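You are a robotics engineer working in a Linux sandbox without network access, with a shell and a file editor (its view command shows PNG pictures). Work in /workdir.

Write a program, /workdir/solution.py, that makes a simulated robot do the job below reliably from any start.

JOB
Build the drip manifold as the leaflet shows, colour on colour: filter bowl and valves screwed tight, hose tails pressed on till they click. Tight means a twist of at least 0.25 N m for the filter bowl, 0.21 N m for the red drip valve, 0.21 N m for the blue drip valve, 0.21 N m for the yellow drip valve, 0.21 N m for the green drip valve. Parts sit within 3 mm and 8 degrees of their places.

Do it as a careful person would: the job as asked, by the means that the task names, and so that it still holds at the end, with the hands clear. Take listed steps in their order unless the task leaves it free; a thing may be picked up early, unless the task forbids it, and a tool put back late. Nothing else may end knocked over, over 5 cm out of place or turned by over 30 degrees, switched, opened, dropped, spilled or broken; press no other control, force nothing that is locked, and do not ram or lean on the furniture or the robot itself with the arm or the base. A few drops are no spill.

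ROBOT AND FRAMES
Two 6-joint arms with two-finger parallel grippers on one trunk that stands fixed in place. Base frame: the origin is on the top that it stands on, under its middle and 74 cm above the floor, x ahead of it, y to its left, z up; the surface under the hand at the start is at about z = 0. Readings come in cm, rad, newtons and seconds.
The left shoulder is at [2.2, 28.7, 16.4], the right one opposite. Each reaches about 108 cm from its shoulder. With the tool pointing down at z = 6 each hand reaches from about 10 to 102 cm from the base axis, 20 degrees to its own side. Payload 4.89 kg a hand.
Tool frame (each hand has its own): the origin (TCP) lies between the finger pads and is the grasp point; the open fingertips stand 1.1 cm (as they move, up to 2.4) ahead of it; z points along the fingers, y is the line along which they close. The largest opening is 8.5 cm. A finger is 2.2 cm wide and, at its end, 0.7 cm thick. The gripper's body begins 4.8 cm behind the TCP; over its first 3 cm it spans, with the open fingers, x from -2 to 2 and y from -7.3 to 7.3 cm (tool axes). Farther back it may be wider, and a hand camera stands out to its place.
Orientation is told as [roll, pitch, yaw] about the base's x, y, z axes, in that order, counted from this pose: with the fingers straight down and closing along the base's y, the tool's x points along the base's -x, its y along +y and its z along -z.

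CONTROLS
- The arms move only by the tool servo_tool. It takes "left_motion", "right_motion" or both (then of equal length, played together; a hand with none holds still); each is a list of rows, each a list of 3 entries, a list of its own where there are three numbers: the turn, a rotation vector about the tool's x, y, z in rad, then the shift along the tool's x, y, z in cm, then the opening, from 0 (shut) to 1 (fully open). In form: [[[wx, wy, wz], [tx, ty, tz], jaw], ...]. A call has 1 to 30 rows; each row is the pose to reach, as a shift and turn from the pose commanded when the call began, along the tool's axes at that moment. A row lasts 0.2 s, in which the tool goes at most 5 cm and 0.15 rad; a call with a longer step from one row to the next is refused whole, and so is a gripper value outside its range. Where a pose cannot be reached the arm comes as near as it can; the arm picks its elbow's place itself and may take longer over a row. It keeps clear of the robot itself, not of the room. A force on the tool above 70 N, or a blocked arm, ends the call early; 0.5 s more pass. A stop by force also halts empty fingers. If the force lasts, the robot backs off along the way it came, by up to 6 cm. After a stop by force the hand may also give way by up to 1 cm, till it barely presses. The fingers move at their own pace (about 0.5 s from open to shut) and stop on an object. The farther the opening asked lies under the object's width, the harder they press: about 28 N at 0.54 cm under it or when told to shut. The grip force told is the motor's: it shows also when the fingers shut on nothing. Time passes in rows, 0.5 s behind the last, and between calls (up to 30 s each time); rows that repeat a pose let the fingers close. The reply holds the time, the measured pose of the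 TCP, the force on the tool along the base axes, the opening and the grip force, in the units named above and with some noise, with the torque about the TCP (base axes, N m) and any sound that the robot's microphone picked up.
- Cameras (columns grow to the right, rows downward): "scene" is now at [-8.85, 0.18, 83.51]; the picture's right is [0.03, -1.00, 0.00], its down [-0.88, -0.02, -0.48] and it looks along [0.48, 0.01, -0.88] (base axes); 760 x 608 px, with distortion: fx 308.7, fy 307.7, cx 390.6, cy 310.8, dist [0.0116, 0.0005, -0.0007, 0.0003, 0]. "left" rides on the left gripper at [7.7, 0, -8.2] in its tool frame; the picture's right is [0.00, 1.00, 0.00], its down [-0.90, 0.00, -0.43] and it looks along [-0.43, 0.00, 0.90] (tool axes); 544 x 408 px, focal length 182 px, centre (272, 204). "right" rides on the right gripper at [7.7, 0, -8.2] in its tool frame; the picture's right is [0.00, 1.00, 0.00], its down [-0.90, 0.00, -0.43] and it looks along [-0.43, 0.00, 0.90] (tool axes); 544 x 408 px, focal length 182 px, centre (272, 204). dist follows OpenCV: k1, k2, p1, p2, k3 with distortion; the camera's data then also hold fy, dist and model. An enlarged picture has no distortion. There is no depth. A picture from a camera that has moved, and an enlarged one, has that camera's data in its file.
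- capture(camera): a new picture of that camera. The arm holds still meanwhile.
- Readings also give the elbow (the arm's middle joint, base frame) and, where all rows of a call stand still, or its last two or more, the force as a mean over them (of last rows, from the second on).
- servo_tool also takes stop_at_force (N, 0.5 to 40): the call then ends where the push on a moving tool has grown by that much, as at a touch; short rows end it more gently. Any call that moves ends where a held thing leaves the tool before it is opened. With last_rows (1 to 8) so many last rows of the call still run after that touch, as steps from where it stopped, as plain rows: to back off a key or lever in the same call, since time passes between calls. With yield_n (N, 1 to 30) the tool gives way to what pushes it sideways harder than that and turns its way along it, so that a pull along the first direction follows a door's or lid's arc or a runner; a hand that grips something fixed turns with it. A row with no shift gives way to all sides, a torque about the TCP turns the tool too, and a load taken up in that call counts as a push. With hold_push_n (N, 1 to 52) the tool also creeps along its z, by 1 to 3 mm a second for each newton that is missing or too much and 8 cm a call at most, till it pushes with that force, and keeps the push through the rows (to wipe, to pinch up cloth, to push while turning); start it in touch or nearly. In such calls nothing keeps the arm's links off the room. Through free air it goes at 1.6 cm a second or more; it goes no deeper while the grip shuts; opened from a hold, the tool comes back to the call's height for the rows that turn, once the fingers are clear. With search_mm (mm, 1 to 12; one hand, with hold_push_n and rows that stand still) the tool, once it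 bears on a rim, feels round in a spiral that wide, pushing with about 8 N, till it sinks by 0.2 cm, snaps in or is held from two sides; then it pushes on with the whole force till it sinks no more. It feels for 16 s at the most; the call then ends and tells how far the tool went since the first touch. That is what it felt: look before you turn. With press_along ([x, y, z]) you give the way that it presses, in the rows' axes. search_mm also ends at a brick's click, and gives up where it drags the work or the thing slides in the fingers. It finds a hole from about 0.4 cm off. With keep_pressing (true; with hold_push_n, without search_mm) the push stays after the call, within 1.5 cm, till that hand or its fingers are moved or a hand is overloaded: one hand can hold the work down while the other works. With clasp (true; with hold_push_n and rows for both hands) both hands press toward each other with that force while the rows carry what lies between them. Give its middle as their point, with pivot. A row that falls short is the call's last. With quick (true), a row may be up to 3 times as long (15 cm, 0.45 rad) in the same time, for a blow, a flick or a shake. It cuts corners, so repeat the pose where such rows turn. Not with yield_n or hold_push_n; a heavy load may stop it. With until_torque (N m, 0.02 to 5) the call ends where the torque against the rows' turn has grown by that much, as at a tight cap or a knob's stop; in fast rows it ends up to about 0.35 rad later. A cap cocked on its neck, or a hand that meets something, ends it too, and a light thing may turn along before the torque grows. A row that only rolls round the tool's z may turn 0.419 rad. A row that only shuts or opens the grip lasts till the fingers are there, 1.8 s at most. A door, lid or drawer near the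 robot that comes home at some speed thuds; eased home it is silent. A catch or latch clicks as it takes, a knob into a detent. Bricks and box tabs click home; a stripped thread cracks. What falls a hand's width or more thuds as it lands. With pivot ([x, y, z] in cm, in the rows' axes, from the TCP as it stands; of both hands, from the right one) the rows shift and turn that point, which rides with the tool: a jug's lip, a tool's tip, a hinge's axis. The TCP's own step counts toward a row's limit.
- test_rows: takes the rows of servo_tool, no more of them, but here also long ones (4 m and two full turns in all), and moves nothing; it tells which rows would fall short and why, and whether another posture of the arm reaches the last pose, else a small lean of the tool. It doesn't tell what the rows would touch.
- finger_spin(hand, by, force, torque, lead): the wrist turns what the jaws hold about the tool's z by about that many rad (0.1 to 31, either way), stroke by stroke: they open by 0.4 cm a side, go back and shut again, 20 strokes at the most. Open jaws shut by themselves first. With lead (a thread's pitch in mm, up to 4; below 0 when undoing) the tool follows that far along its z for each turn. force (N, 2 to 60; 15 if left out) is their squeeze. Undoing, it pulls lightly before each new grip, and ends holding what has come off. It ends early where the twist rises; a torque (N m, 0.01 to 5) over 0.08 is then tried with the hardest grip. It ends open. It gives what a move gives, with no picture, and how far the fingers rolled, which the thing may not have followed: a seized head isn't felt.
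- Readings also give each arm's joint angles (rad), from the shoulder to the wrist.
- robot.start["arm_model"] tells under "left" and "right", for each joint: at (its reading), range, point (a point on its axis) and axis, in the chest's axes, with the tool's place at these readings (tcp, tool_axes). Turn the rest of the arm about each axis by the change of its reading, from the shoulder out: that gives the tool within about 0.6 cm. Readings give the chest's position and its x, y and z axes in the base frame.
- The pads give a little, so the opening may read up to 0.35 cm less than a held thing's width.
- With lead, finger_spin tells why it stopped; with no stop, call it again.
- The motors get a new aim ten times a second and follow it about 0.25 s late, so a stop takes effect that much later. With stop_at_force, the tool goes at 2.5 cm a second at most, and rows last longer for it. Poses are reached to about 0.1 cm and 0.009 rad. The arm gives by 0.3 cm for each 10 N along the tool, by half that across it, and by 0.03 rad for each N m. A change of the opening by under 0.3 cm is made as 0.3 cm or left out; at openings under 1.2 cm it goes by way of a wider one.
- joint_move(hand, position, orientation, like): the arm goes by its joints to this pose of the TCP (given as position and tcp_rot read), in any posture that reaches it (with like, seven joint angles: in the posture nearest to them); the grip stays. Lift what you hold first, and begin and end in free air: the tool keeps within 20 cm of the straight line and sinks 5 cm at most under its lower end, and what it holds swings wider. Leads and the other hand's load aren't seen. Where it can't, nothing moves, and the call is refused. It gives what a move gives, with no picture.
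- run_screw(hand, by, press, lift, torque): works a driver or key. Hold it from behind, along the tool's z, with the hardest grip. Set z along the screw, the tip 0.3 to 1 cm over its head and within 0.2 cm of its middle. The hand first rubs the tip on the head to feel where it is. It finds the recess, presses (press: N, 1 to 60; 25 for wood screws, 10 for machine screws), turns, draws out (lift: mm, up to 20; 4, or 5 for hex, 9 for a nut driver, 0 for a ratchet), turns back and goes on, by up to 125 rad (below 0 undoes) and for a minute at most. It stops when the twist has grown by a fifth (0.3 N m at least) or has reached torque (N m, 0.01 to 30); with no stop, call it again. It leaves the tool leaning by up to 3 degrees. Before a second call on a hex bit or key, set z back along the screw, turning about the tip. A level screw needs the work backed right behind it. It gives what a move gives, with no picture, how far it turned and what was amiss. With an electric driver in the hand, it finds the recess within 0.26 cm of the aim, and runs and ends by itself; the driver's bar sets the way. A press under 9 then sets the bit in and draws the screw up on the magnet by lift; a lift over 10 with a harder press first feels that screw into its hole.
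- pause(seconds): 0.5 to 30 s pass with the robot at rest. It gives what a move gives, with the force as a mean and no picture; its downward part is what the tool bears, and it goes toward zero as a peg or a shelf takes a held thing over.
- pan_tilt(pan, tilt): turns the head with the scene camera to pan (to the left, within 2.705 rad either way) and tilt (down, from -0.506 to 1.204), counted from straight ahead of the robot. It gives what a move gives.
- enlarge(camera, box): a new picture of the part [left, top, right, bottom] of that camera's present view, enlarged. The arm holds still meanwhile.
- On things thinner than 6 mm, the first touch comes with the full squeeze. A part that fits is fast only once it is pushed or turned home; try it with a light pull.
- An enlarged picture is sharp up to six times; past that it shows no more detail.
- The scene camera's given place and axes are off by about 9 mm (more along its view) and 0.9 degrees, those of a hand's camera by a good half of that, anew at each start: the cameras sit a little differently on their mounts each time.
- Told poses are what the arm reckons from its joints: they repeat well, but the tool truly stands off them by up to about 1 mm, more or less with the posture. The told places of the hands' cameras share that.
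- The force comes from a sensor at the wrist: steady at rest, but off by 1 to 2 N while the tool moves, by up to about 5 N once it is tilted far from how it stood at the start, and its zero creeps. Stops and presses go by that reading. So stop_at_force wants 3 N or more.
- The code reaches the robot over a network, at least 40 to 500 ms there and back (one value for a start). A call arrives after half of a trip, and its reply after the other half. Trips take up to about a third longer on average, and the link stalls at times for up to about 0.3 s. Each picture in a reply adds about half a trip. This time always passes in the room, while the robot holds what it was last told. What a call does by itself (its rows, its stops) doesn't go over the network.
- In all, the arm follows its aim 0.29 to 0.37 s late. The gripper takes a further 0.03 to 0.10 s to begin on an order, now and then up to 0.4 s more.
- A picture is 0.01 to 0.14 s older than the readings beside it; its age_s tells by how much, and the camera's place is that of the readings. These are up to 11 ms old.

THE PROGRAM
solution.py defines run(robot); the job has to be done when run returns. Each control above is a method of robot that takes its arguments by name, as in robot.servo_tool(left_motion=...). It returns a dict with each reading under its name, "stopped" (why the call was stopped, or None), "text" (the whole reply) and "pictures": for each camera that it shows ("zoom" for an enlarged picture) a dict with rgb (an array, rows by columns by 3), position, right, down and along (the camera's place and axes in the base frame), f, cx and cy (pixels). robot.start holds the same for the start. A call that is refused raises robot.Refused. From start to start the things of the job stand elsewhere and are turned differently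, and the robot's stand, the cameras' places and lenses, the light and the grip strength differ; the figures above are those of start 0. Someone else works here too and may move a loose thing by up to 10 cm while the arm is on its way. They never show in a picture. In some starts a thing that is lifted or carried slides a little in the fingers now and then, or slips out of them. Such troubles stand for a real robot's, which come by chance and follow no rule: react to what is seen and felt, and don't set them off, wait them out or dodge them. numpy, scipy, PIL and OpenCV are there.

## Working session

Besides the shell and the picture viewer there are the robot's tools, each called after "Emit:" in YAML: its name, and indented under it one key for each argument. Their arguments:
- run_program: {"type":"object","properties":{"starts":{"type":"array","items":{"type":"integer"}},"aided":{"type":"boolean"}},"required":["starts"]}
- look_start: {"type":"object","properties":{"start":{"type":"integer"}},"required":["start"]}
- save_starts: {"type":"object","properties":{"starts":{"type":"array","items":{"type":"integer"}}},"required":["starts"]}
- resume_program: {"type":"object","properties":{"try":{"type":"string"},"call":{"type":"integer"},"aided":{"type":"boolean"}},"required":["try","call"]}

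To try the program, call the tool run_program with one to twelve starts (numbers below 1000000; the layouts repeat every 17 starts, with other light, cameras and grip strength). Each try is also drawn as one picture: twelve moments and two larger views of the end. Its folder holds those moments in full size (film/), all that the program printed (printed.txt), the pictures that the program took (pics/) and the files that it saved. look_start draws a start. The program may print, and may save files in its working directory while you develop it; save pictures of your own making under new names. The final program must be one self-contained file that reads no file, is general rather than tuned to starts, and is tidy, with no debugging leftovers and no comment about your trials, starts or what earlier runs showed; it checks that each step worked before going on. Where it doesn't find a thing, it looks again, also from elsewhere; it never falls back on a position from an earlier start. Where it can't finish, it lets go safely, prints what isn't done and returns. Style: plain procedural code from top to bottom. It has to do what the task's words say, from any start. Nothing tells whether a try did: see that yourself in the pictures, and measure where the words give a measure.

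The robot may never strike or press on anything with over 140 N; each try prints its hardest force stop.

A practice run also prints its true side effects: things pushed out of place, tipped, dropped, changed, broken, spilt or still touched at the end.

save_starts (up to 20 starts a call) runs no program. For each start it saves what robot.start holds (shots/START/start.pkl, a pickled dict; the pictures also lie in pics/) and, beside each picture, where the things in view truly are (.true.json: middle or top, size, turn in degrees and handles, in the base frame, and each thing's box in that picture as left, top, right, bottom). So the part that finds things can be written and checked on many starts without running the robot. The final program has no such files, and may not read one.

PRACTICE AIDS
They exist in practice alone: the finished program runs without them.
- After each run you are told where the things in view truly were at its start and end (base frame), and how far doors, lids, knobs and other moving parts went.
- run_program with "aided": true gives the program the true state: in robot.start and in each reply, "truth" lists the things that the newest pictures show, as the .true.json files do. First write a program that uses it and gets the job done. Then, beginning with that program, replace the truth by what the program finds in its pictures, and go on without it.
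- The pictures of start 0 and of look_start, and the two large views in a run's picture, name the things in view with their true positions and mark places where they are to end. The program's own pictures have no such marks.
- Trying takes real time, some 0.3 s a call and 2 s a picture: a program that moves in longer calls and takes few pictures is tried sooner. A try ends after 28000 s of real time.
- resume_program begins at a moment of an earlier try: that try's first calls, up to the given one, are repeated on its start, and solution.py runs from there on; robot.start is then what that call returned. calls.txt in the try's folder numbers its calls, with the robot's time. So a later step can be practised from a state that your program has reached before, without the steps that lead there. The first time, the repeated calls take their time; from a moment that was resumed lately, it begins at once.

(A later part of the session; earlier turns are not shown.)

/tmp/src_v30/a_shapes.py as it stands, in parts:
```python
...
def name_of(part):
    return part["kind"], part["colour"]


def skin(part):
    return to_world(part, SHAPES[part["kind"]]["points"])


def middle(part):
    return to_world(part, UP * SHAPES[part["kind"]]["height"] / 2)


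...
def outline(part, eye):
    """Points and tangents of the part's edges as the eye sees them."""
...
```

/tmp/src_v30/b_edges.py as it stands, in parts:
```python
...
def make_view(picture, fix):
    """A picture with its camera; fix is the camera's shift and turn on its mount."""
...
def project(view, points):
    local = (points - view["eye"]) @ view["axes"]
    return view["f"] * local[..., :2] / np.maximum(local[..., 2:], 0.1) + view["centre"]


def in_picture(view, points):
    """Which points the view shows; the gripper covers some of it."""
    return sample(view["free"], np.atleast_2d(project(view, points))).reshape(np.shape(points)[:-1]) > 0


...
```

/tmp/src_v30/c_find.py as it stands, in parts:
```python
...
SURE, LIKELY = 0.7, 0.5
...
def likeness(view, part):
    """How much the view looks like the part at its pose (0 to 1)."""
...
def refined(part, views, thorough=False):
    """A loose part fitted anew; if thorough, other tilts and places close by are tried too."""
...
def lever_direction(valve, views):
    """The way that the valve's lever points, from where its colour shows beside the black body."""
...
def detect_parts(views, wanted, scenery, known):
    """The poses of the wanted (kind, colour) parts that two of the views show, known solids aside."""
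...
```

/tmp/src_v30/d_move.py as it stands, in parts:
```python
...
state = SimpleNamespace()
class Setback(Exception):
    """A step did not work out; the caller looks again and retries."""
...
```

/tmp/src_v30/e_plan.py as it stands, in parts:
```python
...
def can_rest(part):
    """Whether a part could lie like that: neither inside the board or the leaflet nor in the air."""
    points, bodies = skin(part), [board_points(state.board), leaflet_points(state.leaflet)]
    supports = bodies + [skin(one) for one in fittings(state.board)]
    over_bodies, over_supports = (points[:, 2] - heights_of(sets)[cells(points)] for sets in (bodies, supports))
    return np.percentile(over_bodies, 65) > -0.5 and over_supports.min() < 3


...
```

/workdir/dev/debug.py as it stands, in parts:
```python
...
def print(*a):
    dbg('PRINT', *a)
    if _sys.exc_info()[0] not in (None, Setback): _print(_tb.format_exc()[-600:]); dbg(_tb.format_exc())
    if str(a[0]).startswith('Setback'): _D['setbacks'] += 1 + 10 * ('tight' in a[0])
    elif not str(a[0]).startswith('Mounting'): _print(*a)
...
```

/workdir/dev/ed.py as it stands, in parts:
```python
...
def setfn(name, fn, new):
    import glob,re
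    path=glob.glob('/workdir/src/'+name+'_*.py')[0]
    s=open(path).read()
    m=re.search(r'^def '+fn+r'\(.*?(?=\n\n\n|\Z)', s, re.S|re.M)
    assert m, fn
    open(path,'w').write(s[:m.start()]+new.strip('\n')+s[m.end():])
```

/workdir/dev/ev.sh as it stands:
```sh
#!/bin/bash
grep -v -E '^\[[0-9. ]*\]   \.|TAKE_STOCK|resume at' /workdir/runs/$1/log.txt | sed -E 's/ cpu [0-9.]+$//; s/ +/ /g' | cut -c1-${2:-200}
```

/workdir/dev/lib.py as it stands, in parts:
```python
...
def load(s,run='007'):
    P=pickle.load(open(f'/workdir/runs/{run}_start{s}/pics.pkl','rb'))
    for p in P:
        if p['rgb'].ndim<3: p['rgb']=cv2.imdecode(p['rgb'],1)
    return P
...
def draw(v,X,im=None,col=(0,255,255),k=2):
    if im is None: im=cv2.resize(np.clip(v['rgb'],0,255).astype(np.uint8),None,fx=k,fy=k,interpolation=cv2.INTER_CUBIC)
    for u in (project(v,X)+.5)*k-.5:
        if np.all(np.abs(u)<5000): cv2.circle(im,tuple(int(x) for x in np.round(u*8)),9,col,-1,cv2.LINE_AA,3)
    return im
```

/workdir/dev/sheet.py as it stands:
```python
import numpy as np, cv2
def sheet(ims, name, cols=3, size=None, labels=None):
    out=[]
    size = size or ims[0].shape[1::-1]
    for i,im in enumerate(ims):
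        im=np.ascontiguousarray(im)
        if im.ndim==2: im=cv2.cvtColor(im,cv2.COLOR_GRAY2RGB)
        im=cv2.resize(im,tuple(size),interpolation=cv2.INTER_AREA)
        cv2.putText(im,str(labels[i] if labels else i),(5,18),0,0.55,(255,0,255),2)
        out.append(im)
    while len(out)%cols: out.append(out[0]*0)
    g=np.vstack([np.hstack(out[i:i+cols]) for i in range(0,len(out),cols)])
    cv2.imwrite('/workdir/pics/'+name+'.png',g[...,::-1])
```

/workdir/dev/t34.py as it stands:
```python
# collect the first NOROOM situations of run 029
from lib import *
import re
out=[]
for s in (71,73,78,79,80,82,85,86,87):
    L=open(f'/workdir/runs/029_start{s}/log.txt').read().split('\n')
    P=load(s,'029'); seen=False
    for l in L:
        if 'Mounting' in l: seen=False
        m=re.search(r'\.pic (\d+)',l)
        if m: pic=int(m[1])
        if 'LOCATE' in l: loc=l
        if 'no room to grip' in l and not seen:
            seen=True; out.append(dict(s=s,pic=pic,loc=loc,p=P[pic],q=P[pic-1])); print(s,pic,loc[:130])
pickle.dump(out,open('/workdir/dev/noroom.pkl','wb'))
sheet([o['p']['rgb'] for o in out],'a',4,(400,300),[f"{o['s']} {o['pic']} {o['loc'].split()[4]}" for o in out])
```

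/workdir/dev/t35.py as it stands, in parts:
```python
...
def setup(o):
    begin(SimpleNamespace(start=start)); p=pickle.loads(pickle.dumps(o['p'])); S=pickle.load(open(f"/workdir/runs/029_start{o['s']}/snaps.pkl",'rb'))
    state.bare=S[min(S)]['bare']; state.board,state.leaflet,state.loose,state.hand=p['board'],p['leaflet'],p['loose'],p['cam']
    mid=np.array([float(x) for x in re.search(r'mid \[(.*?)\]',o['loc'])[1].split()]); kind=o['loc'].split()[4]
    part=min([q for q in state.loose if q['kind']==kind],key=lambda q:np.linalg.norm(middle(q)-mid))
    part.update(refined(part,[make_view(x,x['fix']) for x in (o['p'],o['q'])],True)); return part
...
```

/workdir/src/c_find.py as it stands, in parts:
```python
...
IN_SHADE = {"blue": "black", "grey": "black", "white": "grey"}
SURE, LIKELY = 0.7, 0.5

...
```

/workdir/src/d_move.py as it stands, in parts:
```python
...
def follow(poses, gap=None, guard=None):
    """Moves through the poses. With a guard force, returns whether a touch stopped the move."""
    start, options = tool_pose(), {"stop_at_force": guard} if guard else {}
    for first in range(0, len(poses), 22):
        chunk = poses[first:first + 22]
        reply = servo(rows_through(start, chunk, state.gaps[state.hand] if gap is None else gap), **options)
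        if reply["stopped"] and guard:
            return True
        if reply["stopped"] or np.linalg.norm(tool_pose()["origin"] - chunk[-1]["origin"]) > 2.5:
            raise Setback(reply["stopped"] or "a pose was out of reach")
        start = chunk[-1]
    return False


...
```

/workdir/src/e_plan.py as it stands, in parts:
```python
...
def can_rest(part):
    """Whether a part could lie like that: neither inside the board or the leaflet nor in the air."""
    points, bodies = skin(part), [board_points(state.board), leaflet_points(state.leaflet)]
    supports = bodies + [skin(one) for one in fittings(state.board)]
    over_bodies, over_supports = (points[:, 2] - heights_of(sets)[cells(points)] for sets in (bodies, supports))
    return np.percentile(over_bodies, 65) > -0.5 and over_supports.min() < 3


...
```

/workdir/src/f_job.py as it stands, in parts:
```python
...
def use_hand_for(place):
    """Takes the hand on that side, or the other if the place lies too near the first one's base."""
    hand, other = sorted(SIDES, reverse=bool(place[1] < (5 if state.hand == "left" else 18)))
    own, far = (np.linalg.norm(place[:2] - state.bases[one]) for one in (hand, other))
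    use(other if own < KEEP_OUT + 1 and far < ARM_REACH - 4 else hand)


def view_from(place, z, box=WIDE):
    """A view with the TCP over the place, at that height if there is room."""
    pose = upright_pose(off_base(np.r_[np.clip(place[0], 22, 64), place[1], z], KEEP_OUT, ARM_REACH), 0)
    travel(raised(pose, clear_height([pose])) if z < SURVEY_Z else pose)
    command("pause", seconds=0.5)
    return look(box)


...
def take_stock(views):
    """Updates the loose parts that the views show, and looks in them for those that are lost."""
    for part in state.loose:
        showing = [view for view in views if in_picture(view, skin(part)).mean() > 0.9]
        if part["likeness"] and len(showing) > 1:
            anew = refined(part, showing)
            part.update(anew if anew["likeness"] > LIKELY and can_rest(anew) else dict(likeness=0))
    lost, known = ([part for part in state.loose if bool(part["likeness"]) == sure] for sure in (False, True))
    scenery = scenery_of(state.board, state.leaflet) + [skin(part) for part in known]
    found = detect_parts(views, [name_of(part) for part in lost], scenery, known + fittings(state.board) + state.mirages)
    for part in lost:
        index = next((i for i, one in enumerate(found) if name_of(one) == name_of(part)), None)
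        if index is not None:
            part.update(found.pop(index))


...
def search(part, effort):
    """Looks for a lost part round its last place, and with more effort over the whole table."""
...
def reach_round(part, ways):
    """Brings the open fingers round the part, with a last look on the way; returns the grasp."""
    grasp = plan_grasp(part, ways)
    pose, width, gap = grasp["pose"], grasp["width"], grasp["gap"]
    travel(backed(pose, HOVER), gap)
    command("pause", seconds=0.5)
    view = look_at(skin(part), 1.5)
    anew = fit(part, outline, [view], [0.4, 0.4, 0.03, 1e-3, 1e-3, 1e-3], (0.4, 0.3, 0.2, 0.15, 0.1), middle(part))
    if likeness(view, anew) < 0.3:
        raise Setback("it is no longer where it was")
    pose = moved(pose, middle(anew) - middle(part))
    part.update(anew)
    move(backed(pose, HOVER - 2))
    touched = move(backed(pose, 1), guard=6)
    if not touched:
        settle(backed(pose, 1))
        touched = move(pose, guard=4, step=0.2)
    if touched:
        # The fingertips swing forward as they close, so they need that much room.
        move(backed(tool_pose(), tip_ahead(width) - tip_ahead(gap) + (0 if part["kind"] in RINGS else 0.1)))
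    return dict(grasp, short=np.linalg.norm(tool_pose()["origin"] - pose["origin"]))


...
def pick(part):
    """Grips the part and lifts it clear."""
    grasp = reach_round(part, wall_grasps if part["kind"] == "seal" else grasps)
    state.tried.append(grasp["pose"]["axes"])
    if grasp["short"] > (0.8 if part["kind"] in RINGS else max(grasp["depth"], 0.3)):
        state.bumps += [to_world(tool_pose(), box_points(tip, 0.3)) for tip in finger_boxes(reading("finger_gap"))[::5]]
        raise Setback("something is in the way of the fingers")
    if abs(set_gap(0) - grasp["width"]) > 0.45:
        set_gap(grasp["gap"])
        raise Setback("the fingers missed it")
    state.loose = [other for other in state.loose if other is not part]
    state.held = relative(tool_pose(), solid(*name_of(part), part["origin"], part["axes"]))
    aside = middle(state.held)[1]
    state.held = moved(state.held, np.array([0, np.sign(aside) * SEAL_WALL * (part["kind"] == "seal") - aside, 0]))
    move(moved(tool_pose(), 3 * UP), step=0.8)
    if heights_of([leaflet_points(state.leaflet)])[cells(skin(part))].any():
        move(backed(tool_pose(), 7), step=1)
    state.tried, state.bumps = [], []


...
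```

```bash
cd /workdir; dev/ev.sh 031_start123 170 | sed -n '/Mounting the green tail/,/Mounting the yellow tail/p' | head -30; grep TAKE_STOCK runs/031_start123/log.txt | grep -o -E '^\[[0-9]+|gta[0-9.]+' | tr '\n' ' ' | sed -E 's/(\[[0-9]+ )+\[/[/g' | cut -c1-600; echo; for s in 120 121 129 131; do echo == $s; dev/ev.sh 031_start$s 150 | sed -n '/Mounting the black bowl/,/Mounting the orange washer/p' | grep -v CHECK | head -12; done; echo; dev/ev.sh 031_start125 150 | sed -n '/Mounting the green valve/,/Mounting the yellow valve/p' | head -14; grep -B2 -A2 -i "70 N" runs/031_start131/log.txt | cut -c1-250
```

```text
[1025 1633.9] PRINT Mounting the green tail.
[1037 1652.6] LOCATE green tail mid [ 54.44 -24.26 0.23] tilt 166.1 like 0.66 ERR [-1.36 -0.46 -1.07] ttilt 104
[1038 1652.6] PLAN_GRASP slant 2.5 w 2.88 cost 7.7 at [ 54.83 -24.47 2.37] lean [0.34 0.29 0. ] twist 2.06
[1041 1660.0] PRINT Setback: it is no longer where it was
[1056 1682.8] LOCATE green tail mid [ 55.18 -23.61 -0.23] tilt 164.7 like 0.67 ERR [-0.62 0.19 -1.53] ttilt 104
[1057 1682.8] PLAN_GRASP slant -2.15 w 2.88 cost 8.4 at [ 55.68 -24.46 1.54] lean [0.63 0.61 0. ] twist -0.36
[1060 1689.1] PRINT Setback: it is no longer where it was
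[1072 1705.8] LOCATE green tail mid [ 55.14 -23.89 -0.37] tilt 167.8 like 0.70 ERR [-0.66 -0.09 -1.67] ttilt 104
[1073 1705.8] PLAN_GRASP slant -2.15 w 2.88 cost 8.4 at [ 55.47 -24.73 1.45] lean [0.72 0.45 0. ] twist -0.63
[1076 1713.0] PRINT Setback: it is no longer where it was
[1085 1726.5] LOCATE green tail mid [ 54.98 -24.01 0.21] tilt 168.2 like 0.72 ERR [-0.82 -0.21 -1.09] ttilt 104
[1086 1726.5] PLAN_GRASP slant -2.15 w 2.88 cost 8.4 at [ 55.53 -24.74 2.02] lean [0.59 0.62 0. ] twist -0.44
[1089 1733.0] PRINT Setback: it is no longer where it was
[1104 1754.4] LOCATE green tail mid [ 55.12 -23.86 -0.15] tilt 167.1 like 0.70 ERR [-0.68 -0.06 -1.45] ttilt 104
[1105 1754.4] PLAN_GRASP slant -2.15 w 2.88 cost 8.3 at [ 55.47 -24.68 1.68] lean [0.7 0.47 0. ] twist -0.59
[1108 1760.9] PRINT Setback: it is no longer where it was
[1113 1770.6] PRINT Mounting the yellow tail.
[64 gta0.87 [72 gta0.87 [100 gta0.87 [106 gta0.87 [139 gta0.87 [164 gta0.87 [218 gta0.87 [246 gta0.87 [252 gta0.87 [280 gta0.87 [286 gta0.87 [312 gta0.87 [335 gta0.87 [399 gta0.87 [435 gta0.87 [465 gta0.87 [498 gta0.87 [528 gta0.87 [536 gta0.87 [571 gta0.87 [599 gta0.63 [608 gta0.63 [635 gta0.88 [658 gta0.88 [723 gta0.88 [752 gta0.85 [758 gta0.85 [782 gta0.85 [852 gta0.85 [880 gta0.61 [886 gta0.61 [959 gta0.61 [1037 gta0.66 [1056 gta0.67 [1072 gta0.70 [1085 gta0.72 [1104 gta0.70 [1739 

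== 120
[178 275.5] PRINT Mounting the black bowl.
[184 284.2] LOCATE black bowl mid [50.78 57.01 3.93] tilt 11.1 like 0.91 ERR [0.08 0.01 0.13] ttilt 11
[185 284.2] PLAN_GRASP slant 0 w 5.15 cost 0.4 at [51.03 57.31 5.94] lean [-0.15 0.12 0. ] twist -0.01
[196 302.9] PICK inhand [-0.09 0.01 5.48] [ 0. -0. -1.]
[198 305.0] DROPPED at [48.44 50.23 19.87] row 2
[199 306.5] PRINT Setback: it slipped out of the fingers
[300 508.7] PRINT Setback: it is nowhere to be seen
[351 593.7] LOCATE black bowl mid [ 69. -67.32 6.03] tilt 70.0 like 0.66 ERR [ 0.6 -138.82 76.63] ttilt 180
[352 593.7] PLAN_GRASP slant 1.1 w 5.15 cost 2.9 at [ 68.31 -67.37 7.28] lean [ 0.01 -0.12 0. ] twist 0.67
[361 609.3] PRINT Setback: the fingers missed it
[400 665.0] LOCATE black bowl mid [ 71. -67. 2.91] tilt 24.0 like 0.66 ERR [ 2.6 -138.5 73.51] ttilt 180
[401 665.0] PLAN_GRASP slant 0 w 5.15 cost 1.5 at [ 71.76 -66.66 4.78] lean [-0.17 0.38 0. ] twist 0.85
== 121
[183 258.4] PRINT Mounting the black bowl.
[189 266.1] LOCATE black bowl mid [40.69 47.14 4.01] tilt 14.1 like 0.89 ERR [0.09 0.04 0.01] ttilt 15
[190 266.1] PLAN_GRASP slant 0 w 5.15 cost 0.5 at [40.67 47.64 6. ] lean [-0.25 -0.01 0. ] twist 0.15
[202 284.4] PICK inhand [ 0.02 -0. 5.44] [ 0. 0. -1.]
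[204 286.3] DROPPED at [39.83 39.88 19.74] row 2
[205 287.6] PRINT Setback: it slipped out of the fingers
[232 331.9] LOCATE black bowl mid [35.2 12.79 3.36] tilt 87.6 like 0.53 ERR [ 7.6 -87.31 74.66] ttilt 92
[232 331.9] PRINT Setback: there is no room to grip it
[247 362.9] LOCATE black bowl mid [35.21 12.79 4.27] tilt 23.9 like 0.50 ERR [ 7.61 -87.31 75.57] ttilt 92
[248 362.9] PLAN_GRASP slant 0 w 5.15 cost 16.8 at [34.39 12.68 6.14] lean [ 0.06 -0.41 0. ] twist 0.01
[248 362.9] PLAN_GRASP slant 0 w 5.15 cost 16.8 at [34.39 12.68 6.14] lean [ 0.06 -0.41 0. ] twist 0.01
[251 380.7] PRINT Setback: it is no longer where it was
== 129
[210 386.6] PRINT Mounting the black bowl.
[216 396.6] LOCATE black bowl mid [44.92 56.88 4.15] tilt 18.1 like 0.87 ERR [ 0.12 -0.02 0.15] ttilt 17
[217 396.6] PLAN_GRASP slant 0 w 5.15 cost 0.7 at [44.94 57.52 6.1 ] lean [-0.32 0.01 0. ] twist 0.20
[228 419.1] PICK inhand [ 0.04 -0.01 5.5 ] [-0. 0. -1.]
[230 421.9] DROPPED at [42.51 45.92 19.88] row 3
[231 423.6] PRINT Setback: it slipped out of the fingers
[332 632.1] PRINT Setback: it is nowhere to be seen
[371 731.5] LOCATE black bowl mid [ 47.01 -70.26 2.39] tilt 52.1 like 0.50 ERR [ 4.91 -137.26 73.69] ttilt 92
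[372 731.5] PLAN_GRASP slant 0.97 w 5.15 cost 2.9 at [ 46.68 -69.91 3.79] lean [-0.19 0.11 0. ] twist 0.58
[381 749.9] PRINT Setback: the fingers missed it
[396 773.1] LOCATE black bowl mid [ 45.54 -71.08 0.79] tilt 34.4 like 0.52 ERR [ 3.44 -138.08 72.09] ttilt 92
[397 773.1] PLAN_GRASP slant -0.35 w 5.15 cost 2.7 at [ 44.94 -70.73 2.69] lean [-0.13 -0.22 0. ] twist -2.72
== 131
[177 264.1] PRINT Mounting the black bowl.
[183 271.8] LOCATE black bowl mid [51.74 35.36 3.98] tilt 13.9 like 0.94 ERR [ 0.04 -0.04 0.08] ttilt 13
[184 271.8] PLAN_GRASP slant 0 w 5.15 cost 0.5 at [52.23 35.36 5.97] lean [0. 0.24 0. ] twist -0.12
[193 287.2] PICK inhand [-0.02 -0. 5.5 ] [ 0. 0. -1.]
[195 290.2] DROPPED at [44.56 22.47 19.97] row 7
[196 291.6] PRINT Setback: it slipped out of the fingers
[273 440.1] LOCATE black bowl mid [36.97 9.14 4.63] tilt 19.7 like 0.54 ERR [ 9.07 -68.06 75.23] ttilt 180
[274 440.1] PLAN_GRASP slant 0.35 w 5.15 cost 9.7 at [37.29 10.22 6.31] lean [-0.67 0.2 0. ] twist 0.37
[277 447.2] PRINT Setback: it is no longer where it was
[292 468.2] LOCATE black bowl mid [36.8 9.19 4.74] tilt 19.1 like 0.56 ERR [ 8.9 -68.01 75.34] ttilt 180
[293 468.2] PLAN_GRASP slant 0.35 w 5.15 cost 9.7 at [36.86 10.29 6.43] lean [-0.68 0.06 0. ] twist 0.40
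[296 475.3] PRINT Setback: it is no longer where it was

[497 765.3] PRINT Mounting the green valve.
[508 784.5] LOCATE green valve mid [ 59.04 -11.37 1.22] tilt 98.6 like 0.70 ERR [ 0.04 -0.07 -0.18] ttilt 98
[509 784.5] PLAN_GRASP slant None w 1.6 cost 13.2 at [ 61.82 -14.06 2.79] lean [0.62 0.45 0. ] twist -0.59
[509 784.5] PLAN_GRASP slant None w 1.6 cost 13.2 at [ 61.82 -14.06 2.79] lean [0.62 0.45 0. ] twist -0.59
[519 806.3] PICK inhand [ 4.21 -0.02 5.37] [-0.84 0.01 -0.54]
[520 806.3] CHECK_GRIP green valve mid [ 61.73 -15.16 9.28] tilt 98.0 like 0.43 ERR [-0.07 -0.06 -0.22] ttilt 100 inhand [4.25 0.07 5.42] [-0.83 -0.01
[521 806.3] PLAN_SET_DOWN at [ 60.61 -30.6 7.05] lean [ 0.3 -0.75 0. ] part tilt 0.17
[522 810.6] DROPPED at [ 63.54 -21.16 21.56] row 4
[523 811.8] PRINT Setback: it slipped out of the fingers
[638 961.5] PRINT Setback: it is nowhere to be seen
[753 1113.1] PRINT Setback: it is nowhere to be seen
[868 1265.1] PRINT Setback: it is nowhere to be seen
[983 1416.6] PRINT Setback: it is nowhere to be seen
[988 1424.3] PRINT Mounting the yellow valve.
[556 844.7]   . move<settle<reach_round r [35.43, -20.32, 5.26] [-0.007, 0.143, 0.509] F [0.3, -0.5, -0.2] Tz -0.03 g 3.88 0.2 j6 -0.222
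[557 846.7]   . move<reach_round<pick r [35.36, -20.4, 4.25] [0.002, 0.142, 0.52] F [-0.2, -0.8, -0.4] Tz -0.02 g 3.88 0.0 j6 -0.239
[558 847.7]   . set_gap<pick<fetch r [35.27, -20.39, 4.34] [0.007, 0.148, 0.522] F [0.1, -0.8, -0.6] Tz -0.03 g 2.64 0.0 j6 -0.241 stopped in row 1 (right hand): the force on the tool passed its limit at 70 N (the readings are from after the stop); t
[559 849.3]   . move<pick<fetch r [35.28, -20.39, 7.37] [0.007, 0.148, 0.522] F [0.2, -0.4, -0.9] Tz -0.03 g 2.64 45.2 j6 -0.241
[559 849.3] PICK inhand [3.51 0.01 2.16] [-1.   -0.   -0.01] cpu 0.4
```

```bash
cd /workdir; dev/ev.sh 031_start131 150 | sed -n '/Mounting the red valve/,/Mounting the green tail/p' | head -7;  dev/ev.sh 031_start127 150 | awk '/Mounting the orange washer/{n++} n==4' | head -8; echo; for s in 119 120 121 123 124 125 127 129 131 132 134 135; do dev/ev.sh 031_start$s 110 | grep -E "Mounting|Setback" | sed -E 's/^\[([0-9]+) [0-9.]+\] PRINT //; s/Mounting the /\n#/; s/Setback: //' | tr '\n' '|' | sed 's/||#/\n/g; s/|#/\n/g; s/|$//' | grep '|.*|' | sed -E "s/^/$s /; s/it slipped out of the fingers/SLIP/g; s/something is in the way of the fingers/INWAY/g; s/the fingers missed it/MISS/g; s/it is nowhere to be seen/NOWHERE/g; s/there is no room to grip it/NOROOM/g; s/it is no longer where it was/GONE/g; s/a pose was out of reach/REACH/g" | cut -c1-200; done; for d in runs/031_*; do grep -o "TIGHTEN [0-9.]*" $d/log.txt | cut -d' ' -f2 | tr '\n' ' '; echo; done; grep -E "\.pic" runs/031_start123/log.txt | awk -F'[][ ]+' '($2>=1025 && $2<=1060) || ($2>=866 && $2<=880)' | cut -c1-60 | tr '\n' ';'
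```

```text
[941 1494.6] PRINT Mounting the red valve.
[953 1512.1] LOCATE red valve mid [ 33.15 -29.57 3.79] tilt 0.0 like 0.68 ERR [ 0.05 -0.07 -0.01] ttilt 0
[954 1512.1] PLAN_GRASP slant 0 w 3.2 cost 0.1 at [ 33.15 -29.57 4.16] lean [ 0. -0. 0.] twist 0.80
[963 1528.1] PRINT Setback: the fingers missed it
[990 1563.3] LOCATE red valve mid [ 28.88 -24.83 3.79] tilt 0.0 like 0.66 ERR [-0.02 -0.13 -0.01] ttilt 0
[991 1563.3] PLAN_GRASP slant 0 w 3.2 cost 0.1 at [ 28.88 -24.83 4.16] lean [ 0. -0. 0.] twist 1.13
[1000 1580.0] PICK inhand [-0.01 0. 3.26] [-0. -0. -1.]
[624 1092.7] PRINT Mounting the orange washer.
[630 1101.7] LOCATE orange washer mid [44.26 38.64 1.07] tilt 0.0 like 0.93 ERR [ 0.06 0.04 -0.03] ttilt 0
[631 1101.7] PLAN_GRASP slant 0 w 3.3 cost 0.0 at [44.26 38.64 2.82] lean [0. 0. 0.] twist 0.01
[637 1113.4] PRINT Setback: something is in the way of the fingers
[646 1126.3] LOCATE orange washer mid [44.29 38.64 1.08] tilt 0.0 like 0.92 ERR [ 0.09 0.04 -0.02] ttilt 0
[647 1126.3] PLAN_GRASP slant 0 w 3.3 cost 0.2 at [44.29 38.64 2.83] lean [0. 0. 0.] twist -1.56
[657 1146.7] PICK inhand [0. 0. 2.35] [-0. -0. -1.]
[662 1156.5] CHECK_BOARD [32.42 12.05 -0. ] yaw 0.64 TRUE [32.3, 12.1, 4.0] -90.0 support 0.92

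119 orange washer.|SLIP|NOWHERE|NOWHERE|NOWHERE|GONE
119 yellow valve.|MISS|SLIP
120 black bowl.|SLIP|NOWHERE|MISS|MISS|GONE
120 green valve.|SLIP|MISS
120 yellow tail.|SLIP|NOROOM|NOROOM|NOROOM|NOROOM
121 black bowl.|SLIP|NOROOM|GONE|GONE|MISS
121 green tail.|SLIP|MISS
121 yellow tail.|SLIP|INWAY|NOROOM|NOROOM|NOROOM
123 black bowl.|SLIP|SLIP
123 green tail.|GONE|GONE|GONE|GONE|GONE
123 blue tail.|SLIP|NOWHERE|NOWHERE|NOWHERE|NOWHERE
124 orange washer.|SLIP|NOROOM|NOROOM|NOROOM|NOROOM
124 blue valve.|SLIP|NOROOM|NOROOM|NOROOM|NOROOM
125 green valve.|SLIP|NOWHERE|NOWHERE|NOWHERE|NOWHERE
127 orange washer.|SLIP|INWAY
127 orange washer.|SLIP|NOROOM|NOROOM|NOROOM|NOROOM
127 blue valve.|SLIP|NOROOM|NOROOM|NOROOM|NOROOM
129 black bowl.|SLIP|NOWHERE|MISS|GONE|MISS
129 orange washer.|SLIP|NOROOM|GONE|NOROOM|NOROOM
129 blue tail.|SLIP|SLIP
131 black bowl.|SLIP|GONE|GONE|GONE|GONE
132 red tail.|SLIP|SLIP
134 yellow tail.|SLIP|NOROOM|NOROOM|NOROOM|NOROOM
135 orange washer.|SLIP|NOROOM|NOROOM|NOROOM|NOROOM
135 blue valve.|SLIP|NOROOM|NOROOM|NOROOM|NOROOM
135 red tail.|SLIP|NOROOM|NOROOM|NOROOM|NOROOM
0.06 0.64 0.46 0.40 0.43 0.51 
0.41 0.46 0.46 0.43 
0.43 0.44 0.49 0.02 0.44 
0.49 0.42 0.45 0.42 0.47 
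0.57 0.41 0.43 0.05 0.62 
0.55 0.06 0.37 0.40 0.40 
0.61 0.40 0.09 0.07 0.39 0.41 
0.39 0.56 0.44 0.43 
0.50 0.60 0.42 0.45 
0.51 0.46 0.43 0.45 0.48 
0.06 0.78 0.39 0.42 0.42 0.39 
0.53 0.06 0.49 0.55 0.44 
[871 1369.2]   .pic 164 view_from<search<locate;[874 1373.0]   .pic 165 view_from<search<locate;[877 1376.4]   .pic 166 view_from<search<locate;[880 1380.1]   .pic 167 view_from<search<locate;[1025 1633.9]   .pic 185 look_at<seen_on_place<height_on_pla;[1028 1640.1]   .pic 186 view_from<locate<fetch;[1031 1644.0]   .pic 187 view_from<locate<fetch;[1034 1648.0]   .pic 188 view_from<locate<fetch;[1037 1652.6]   .pic 189 view_from<locate<fetch;[1041 1660.0]   .pic 190 look_at<reach_round<pick;[1047 1670.3]   .pic 191 view_from<locate<fetch;[1050 1674.2]   .pic 192 view_from<locate<fetch;[1053 1678.1]   .pic 193 view_from<locate<fetch;[1056 1682.8]   .pic 194 view_from<locate<fetch;[1060 1689.1]   .pic 195 look_at<reach_round<pick;
```

```bash
cd /workdir/dev; cat > t39.py <<'EOF'
from lib import *
P=load(123,'031'); ims=[]
good=[p for p in P[150]['loose'] if name_of(p)==('tail','green')][0]; bad=[p for p in P[190]['loose'] if name_of(p)==('tail','green')][0]
mid=[p for p in P[186]['loose'] if name_of(p)==('tail','green')][0]
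for p in (good,mid,bad): print(middle(p),p['axes'][:,2],p['likeness'])
idx=(164,165,166,167,186,187,188,189); V={i:make_view(P[i],P[i]['fix']) for i in idx}
for i in idx:
    v=V[i]; print(i,round(likeness(v,good),2),round(likeness(v,bad),2),in_picture(v,skin(good)).mean().round(2))
    im=draw(v,outline(good,v['eye'])[0],k=4); u=np.int32(project(v,middle(good))*4).clip(150,[2026,1482]); ims.append(im[u[1]-150:u[1]+150,u[0]-150:u[0]+150])
r=refined(good,[V[186],V[187]],True); print(middle(r),r['axes'][:,2],r['likeness'])
t=time.time(); print([(middle(r),r['axes'][:,2],r['likeness']) for r in detect_parts([V[i] for i in (186,187,188,189)],[('tail','green')],[],[])],time.time()-t)
sheet(ims,'a',4,(300,300),idx)
EOF
python3 t39.py
```

```text
[ 55.836 -23.858   1.227] [ 0.967 -0.011 -0.253] 0.8455609907970524
[ 54.313 -24.346   1.188] [ 0.126 -0.763 -0.634] 0.614001128044807
[ 54.439 -24.261   0.233] [-0.012 -0.241 -0.971] 0.6556834513030203
164 0.53 0.55 1.0
165 0.16 0.01 0.75
166 0.25 0.0 1.0
167 0.25 0.0 1.0
186 0.86 0.0 1.0
187 0.84 0.62 1.0
188 0.86 0.69 1.0
189 0.78 0.0 1.0
[ 55.86  -23.863   1.244] [ 0.967 -0.018 -0.254] 0.877264243898012Traceback (most recent call last):
  File "/workdir/dev/t39.py", line 11, in <module>
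    t=time.time(); print([(middle(r),r['axes'][:,2],r['likeness']) for r in detect_parts([V[i] for i in (186,187,188,189)],[('tail','green')],[],[])],time.time()-t)
                                                                            ~~~~~~~~~~~~^^^^^^^^^^^^^^^^^^^^^^^^^^^^^^^^^^^^^^^^^^^^^^^^^^^^^^^^^^^^
  File "/workdir/src/c_find.py", line 193, in detect_parts
    if part["likeness"] > LIKELY and can_rest(part) and not any(overlap(part, other) for other in rivals):
                                     ~~~~~~~~^^^^^^
  File "/workdir/src/e_plan.py", line 63, in can_rest
    points, bodies = skin(part), [board_points(state.board), leaflet_points(state.leaflet)]
                                               ^^^^^^^^^^^
AttributeError: 'types.SimpleNamespace' object has no attribute 'board'
```

View /workdir/pics/a.png

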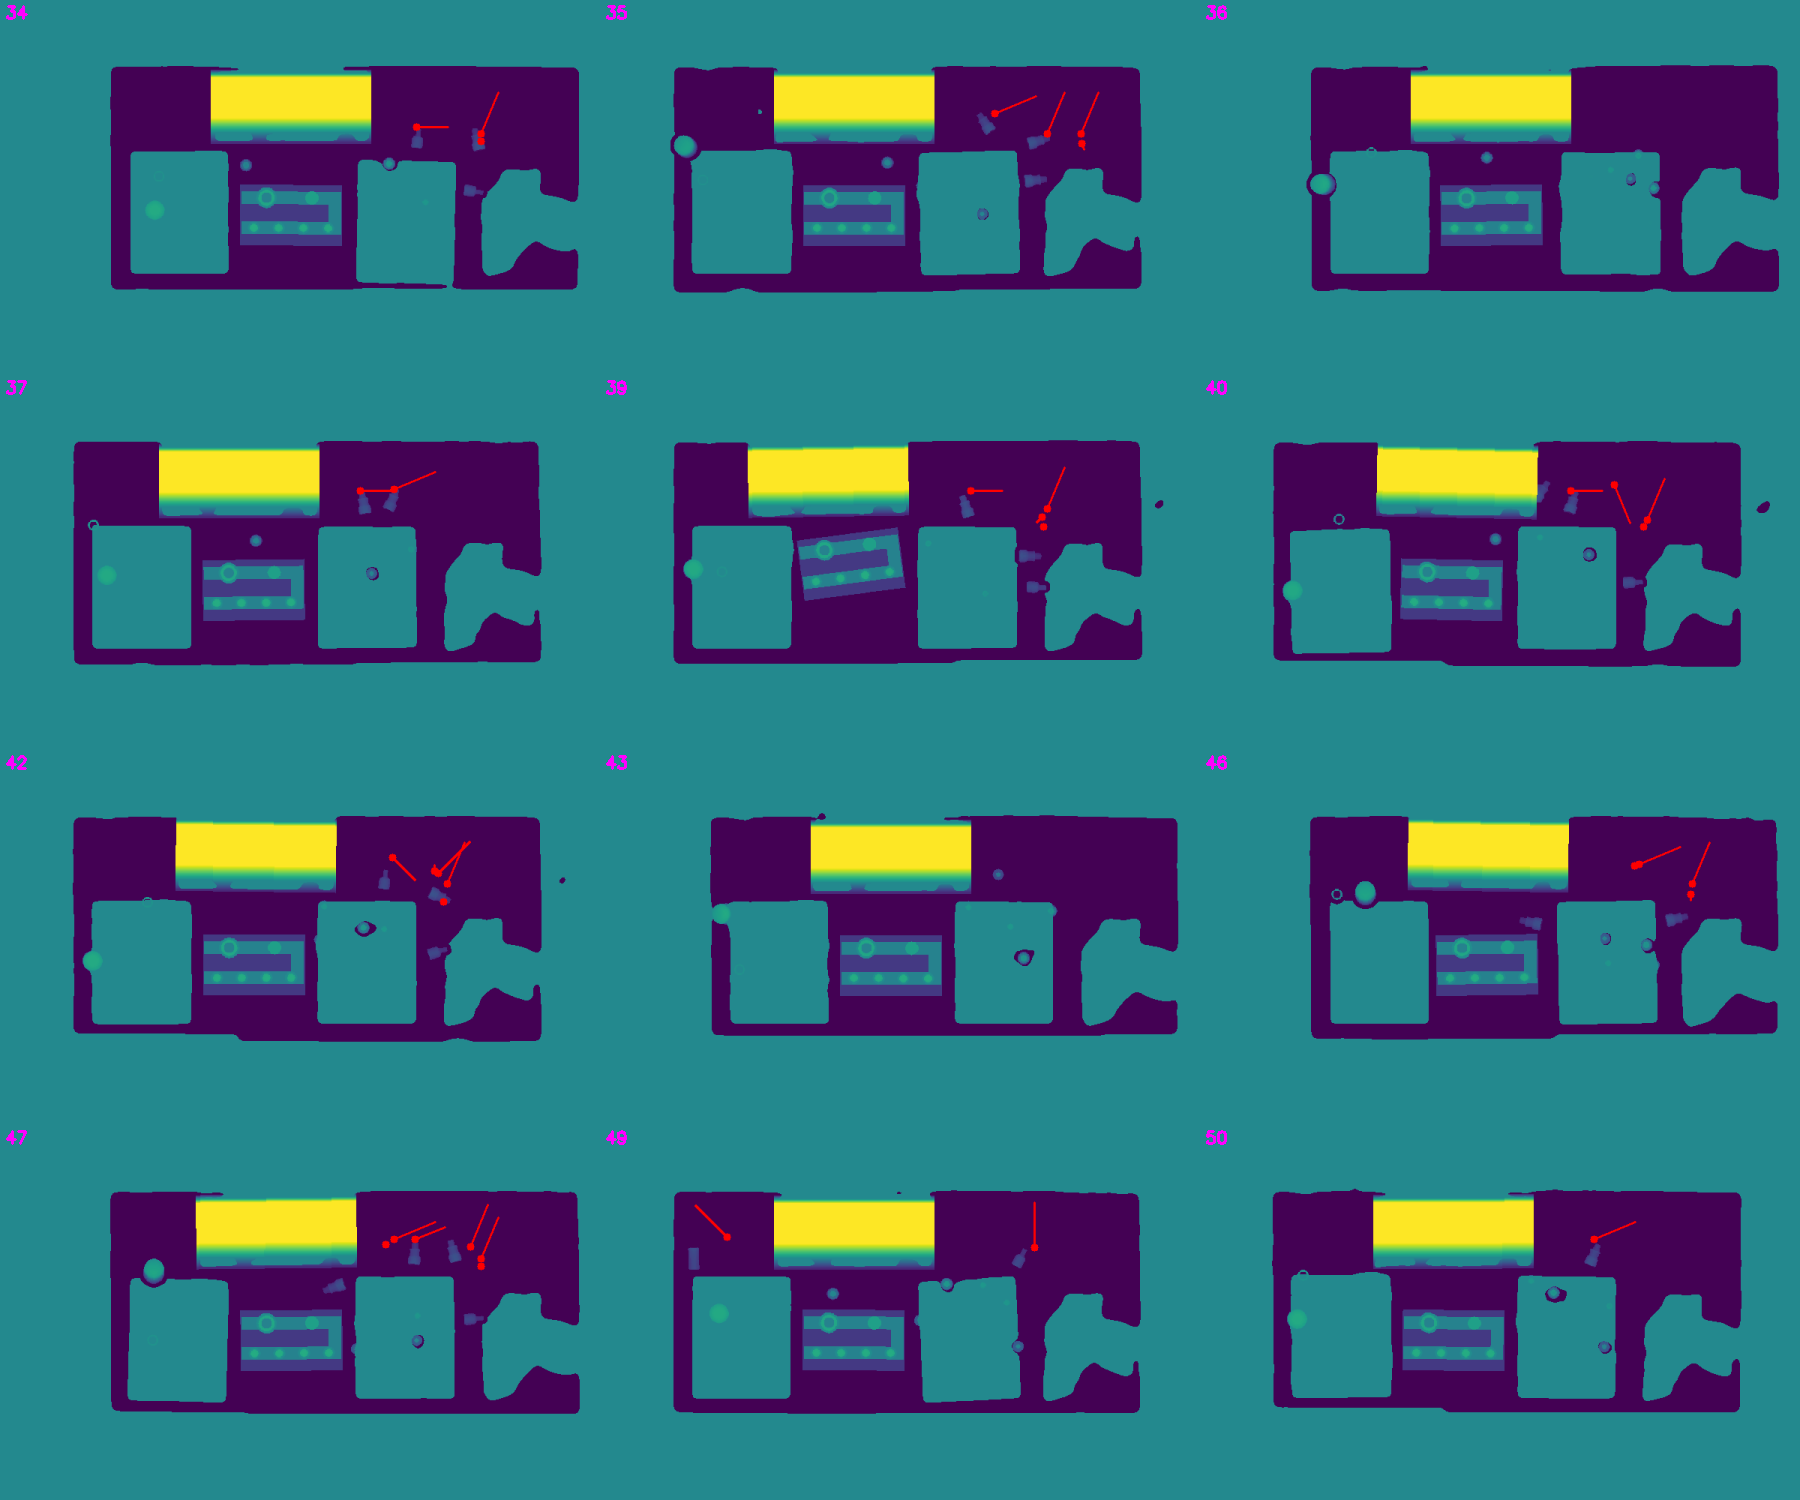

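```bash
cd /workdir; cat > /tmp/e.py <<'EOF'
import sys; sys.path.insert(0,'dev'); from ed import *
sub('f','''            anew = refined(part, showing)
            part.update(anew if anew["likeness"] > LIKELY and can_rest(anew) else dict(likeness=0))
''','''            anew = refined(part, showing)
            if anew["likeness"] > SURE:
                part.update(anew)
            elif anew["likeness"] < UNLIKE:
                part["likeness"] = 0
''')
sub('c','SURE, LIKELY = 0.7, 0.5','SURE, LIKELY, UNLIKE = 0.7, 0.5, 0.3')
sub('f','''    if likeness(view, anew) < 0.3:
''','''    if likeness(view, anew) < UNLIKE:
        part["likeness"] = 0
''')
setfn('f','locate','''
def inspect(part):
    """Measures a part from close by; if in doubt, from more sides and with a fresh search."""
    place = middle(part)
    use_hand_for(place)
    views = [view_from(place + offset, place[2] + 11) for offset in ((2, -8, 0), (2, 8, 0))]
    best = refined(part, views, thorough=True)
    if best["likeness"] > SURE + 0.03 and can_rest(best):
        part.update(best)
    else:
        views += [view_from(place + offset, place[2] + 11) for offset in ((9, 1, 0), (-4, 1, 0))]
        best, part["likeness"] = refined(part, views, thorough=True), 0
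    take_stock(views)
    if best["likeness"] > max(LIKELY, part["likeness"]) and can_rest(best):
        part.update(best)


def locate(name):
    """A loose part of that name, measured from close by."""
    part = min((part for part in state.loose if name_of(part) == name), key=lambda part: part["likeness"])
    efforts = iter(range(6))
    for _ in range(6):
        if not part["likeness"]:
            search(part, next(efforts))
            continue
        expected = dict(part)
        inspect(part)
        if not part["likeness"]:
            state.mirages.append(expected)
        elif np.linalg.norm(middle(part) - middle(expected)) < 3:
            return part
    raise Setback("it is nowhere to be seen")
''')
sub('f','''        part.update(best)


def locate''','''        part.update(best)
    if part["kind"] == "valve":
        part["lever"] = lever_direction(part, views)


def locate''')
sub('e','''    """Whether a part could lie like that: neither inside the board or the leaflet nor in the air."""''','''    """Whether a part could lie like that: neither sunk into the table, the board or the leaflet nor in the air."""''')
sub('e','return np.percentile(over_bodies, 65)','return points[:, 2].min() > -0.8 and np.percentile(over_bodies, 65)')
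EOF
python3 /tmp/e.py; cd dev; sed -i "s/for s in (71,73,78,79,80,82,85,86,87):/for s in (120,121,124,127,134,135):/; s/029/031/g" t34.py; sed -i 's/029_start/031_start/' t35.py; python3 t34.py
```

```text
120 248 [1229 2008.9] LOCATE yellow tail mid [32.24  6.33  3.54] tilt 90.8 like 0.65 ERR [0.04 0.13 0.04] ttilt 90 cpu 2.4
121 51 [232 331.9] LOCATE black bowl mid [35.2  12.79  3.36] tilt 87.6 like 0.53 ERR [  7.6  -87.31  74.66] ttilt 92 cpu 26.1
121 189 [1022 1538.7] LOCATE yellow tail mid [33.54 -4.24  4.54] tilt 0.0 like 0.79 ERR [ 0.14  0.06 -0.06] ttilt 0 cpu 0.5
124 76 [395 733.1] LOCATE orange washer mid [36.88 19.15  3.55] tilt 62.5 like 0.75 ERR [ 0.08  0.05 -0.05] ttilt 66 cpu 2.7
124 151 [823 1539.2] LOCATE blue valve mid [40.73 14.07  3.47] tilt 96.3 like 0.77 ERR [-0.07  0.07 -0.13] ttilt 97 cpu 2.3
127 117 [592 1039.8] LOCATE orange washer mid [33.31 22.44  2.35] tilt 0.0 like 0.84 ERR [0.11 0.04 0.05] ttilt 0 cpu 1.2
127 184 [995 1774.9] LOCATE blue valve mid [34.29  9.33  3.5 ] tilt 95.5 like 0.81 ERR [-0.01  0.13  0.  ] ttilt 96 cpu 2.4
134 222 [1252 1945.7] LOCATE yellow tail mid [32.57  7.2   3.42] tilt 104.5 like 0.72 ERR [-0.03  0.1   0.02] ttilt 104 cpu 2.6
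135 65 [322 548.4] LOCATE orange washer mid [32.53 24.22  2.3 ] tilt 0.0 like 0.91 ERR [ 0.03 -0.08 -0.  ] ttilt 0 cpu 1.2
135 146 [796 1379.7] LOCATE blue valve mid [31.64 10.36  3.49] tilt 97.1 like 0.64 ERR [ 0.04 -0.04 -0.01] ttilt 97 cpu 8.0
135 226 [1222 2084.6] LOCATE red tail mid [31.02 19.22  4.57] tilt 0.0 like 0.80 ERR [-0.08 -0.08 -0.03] ttilt 0 cpu 1.5
```

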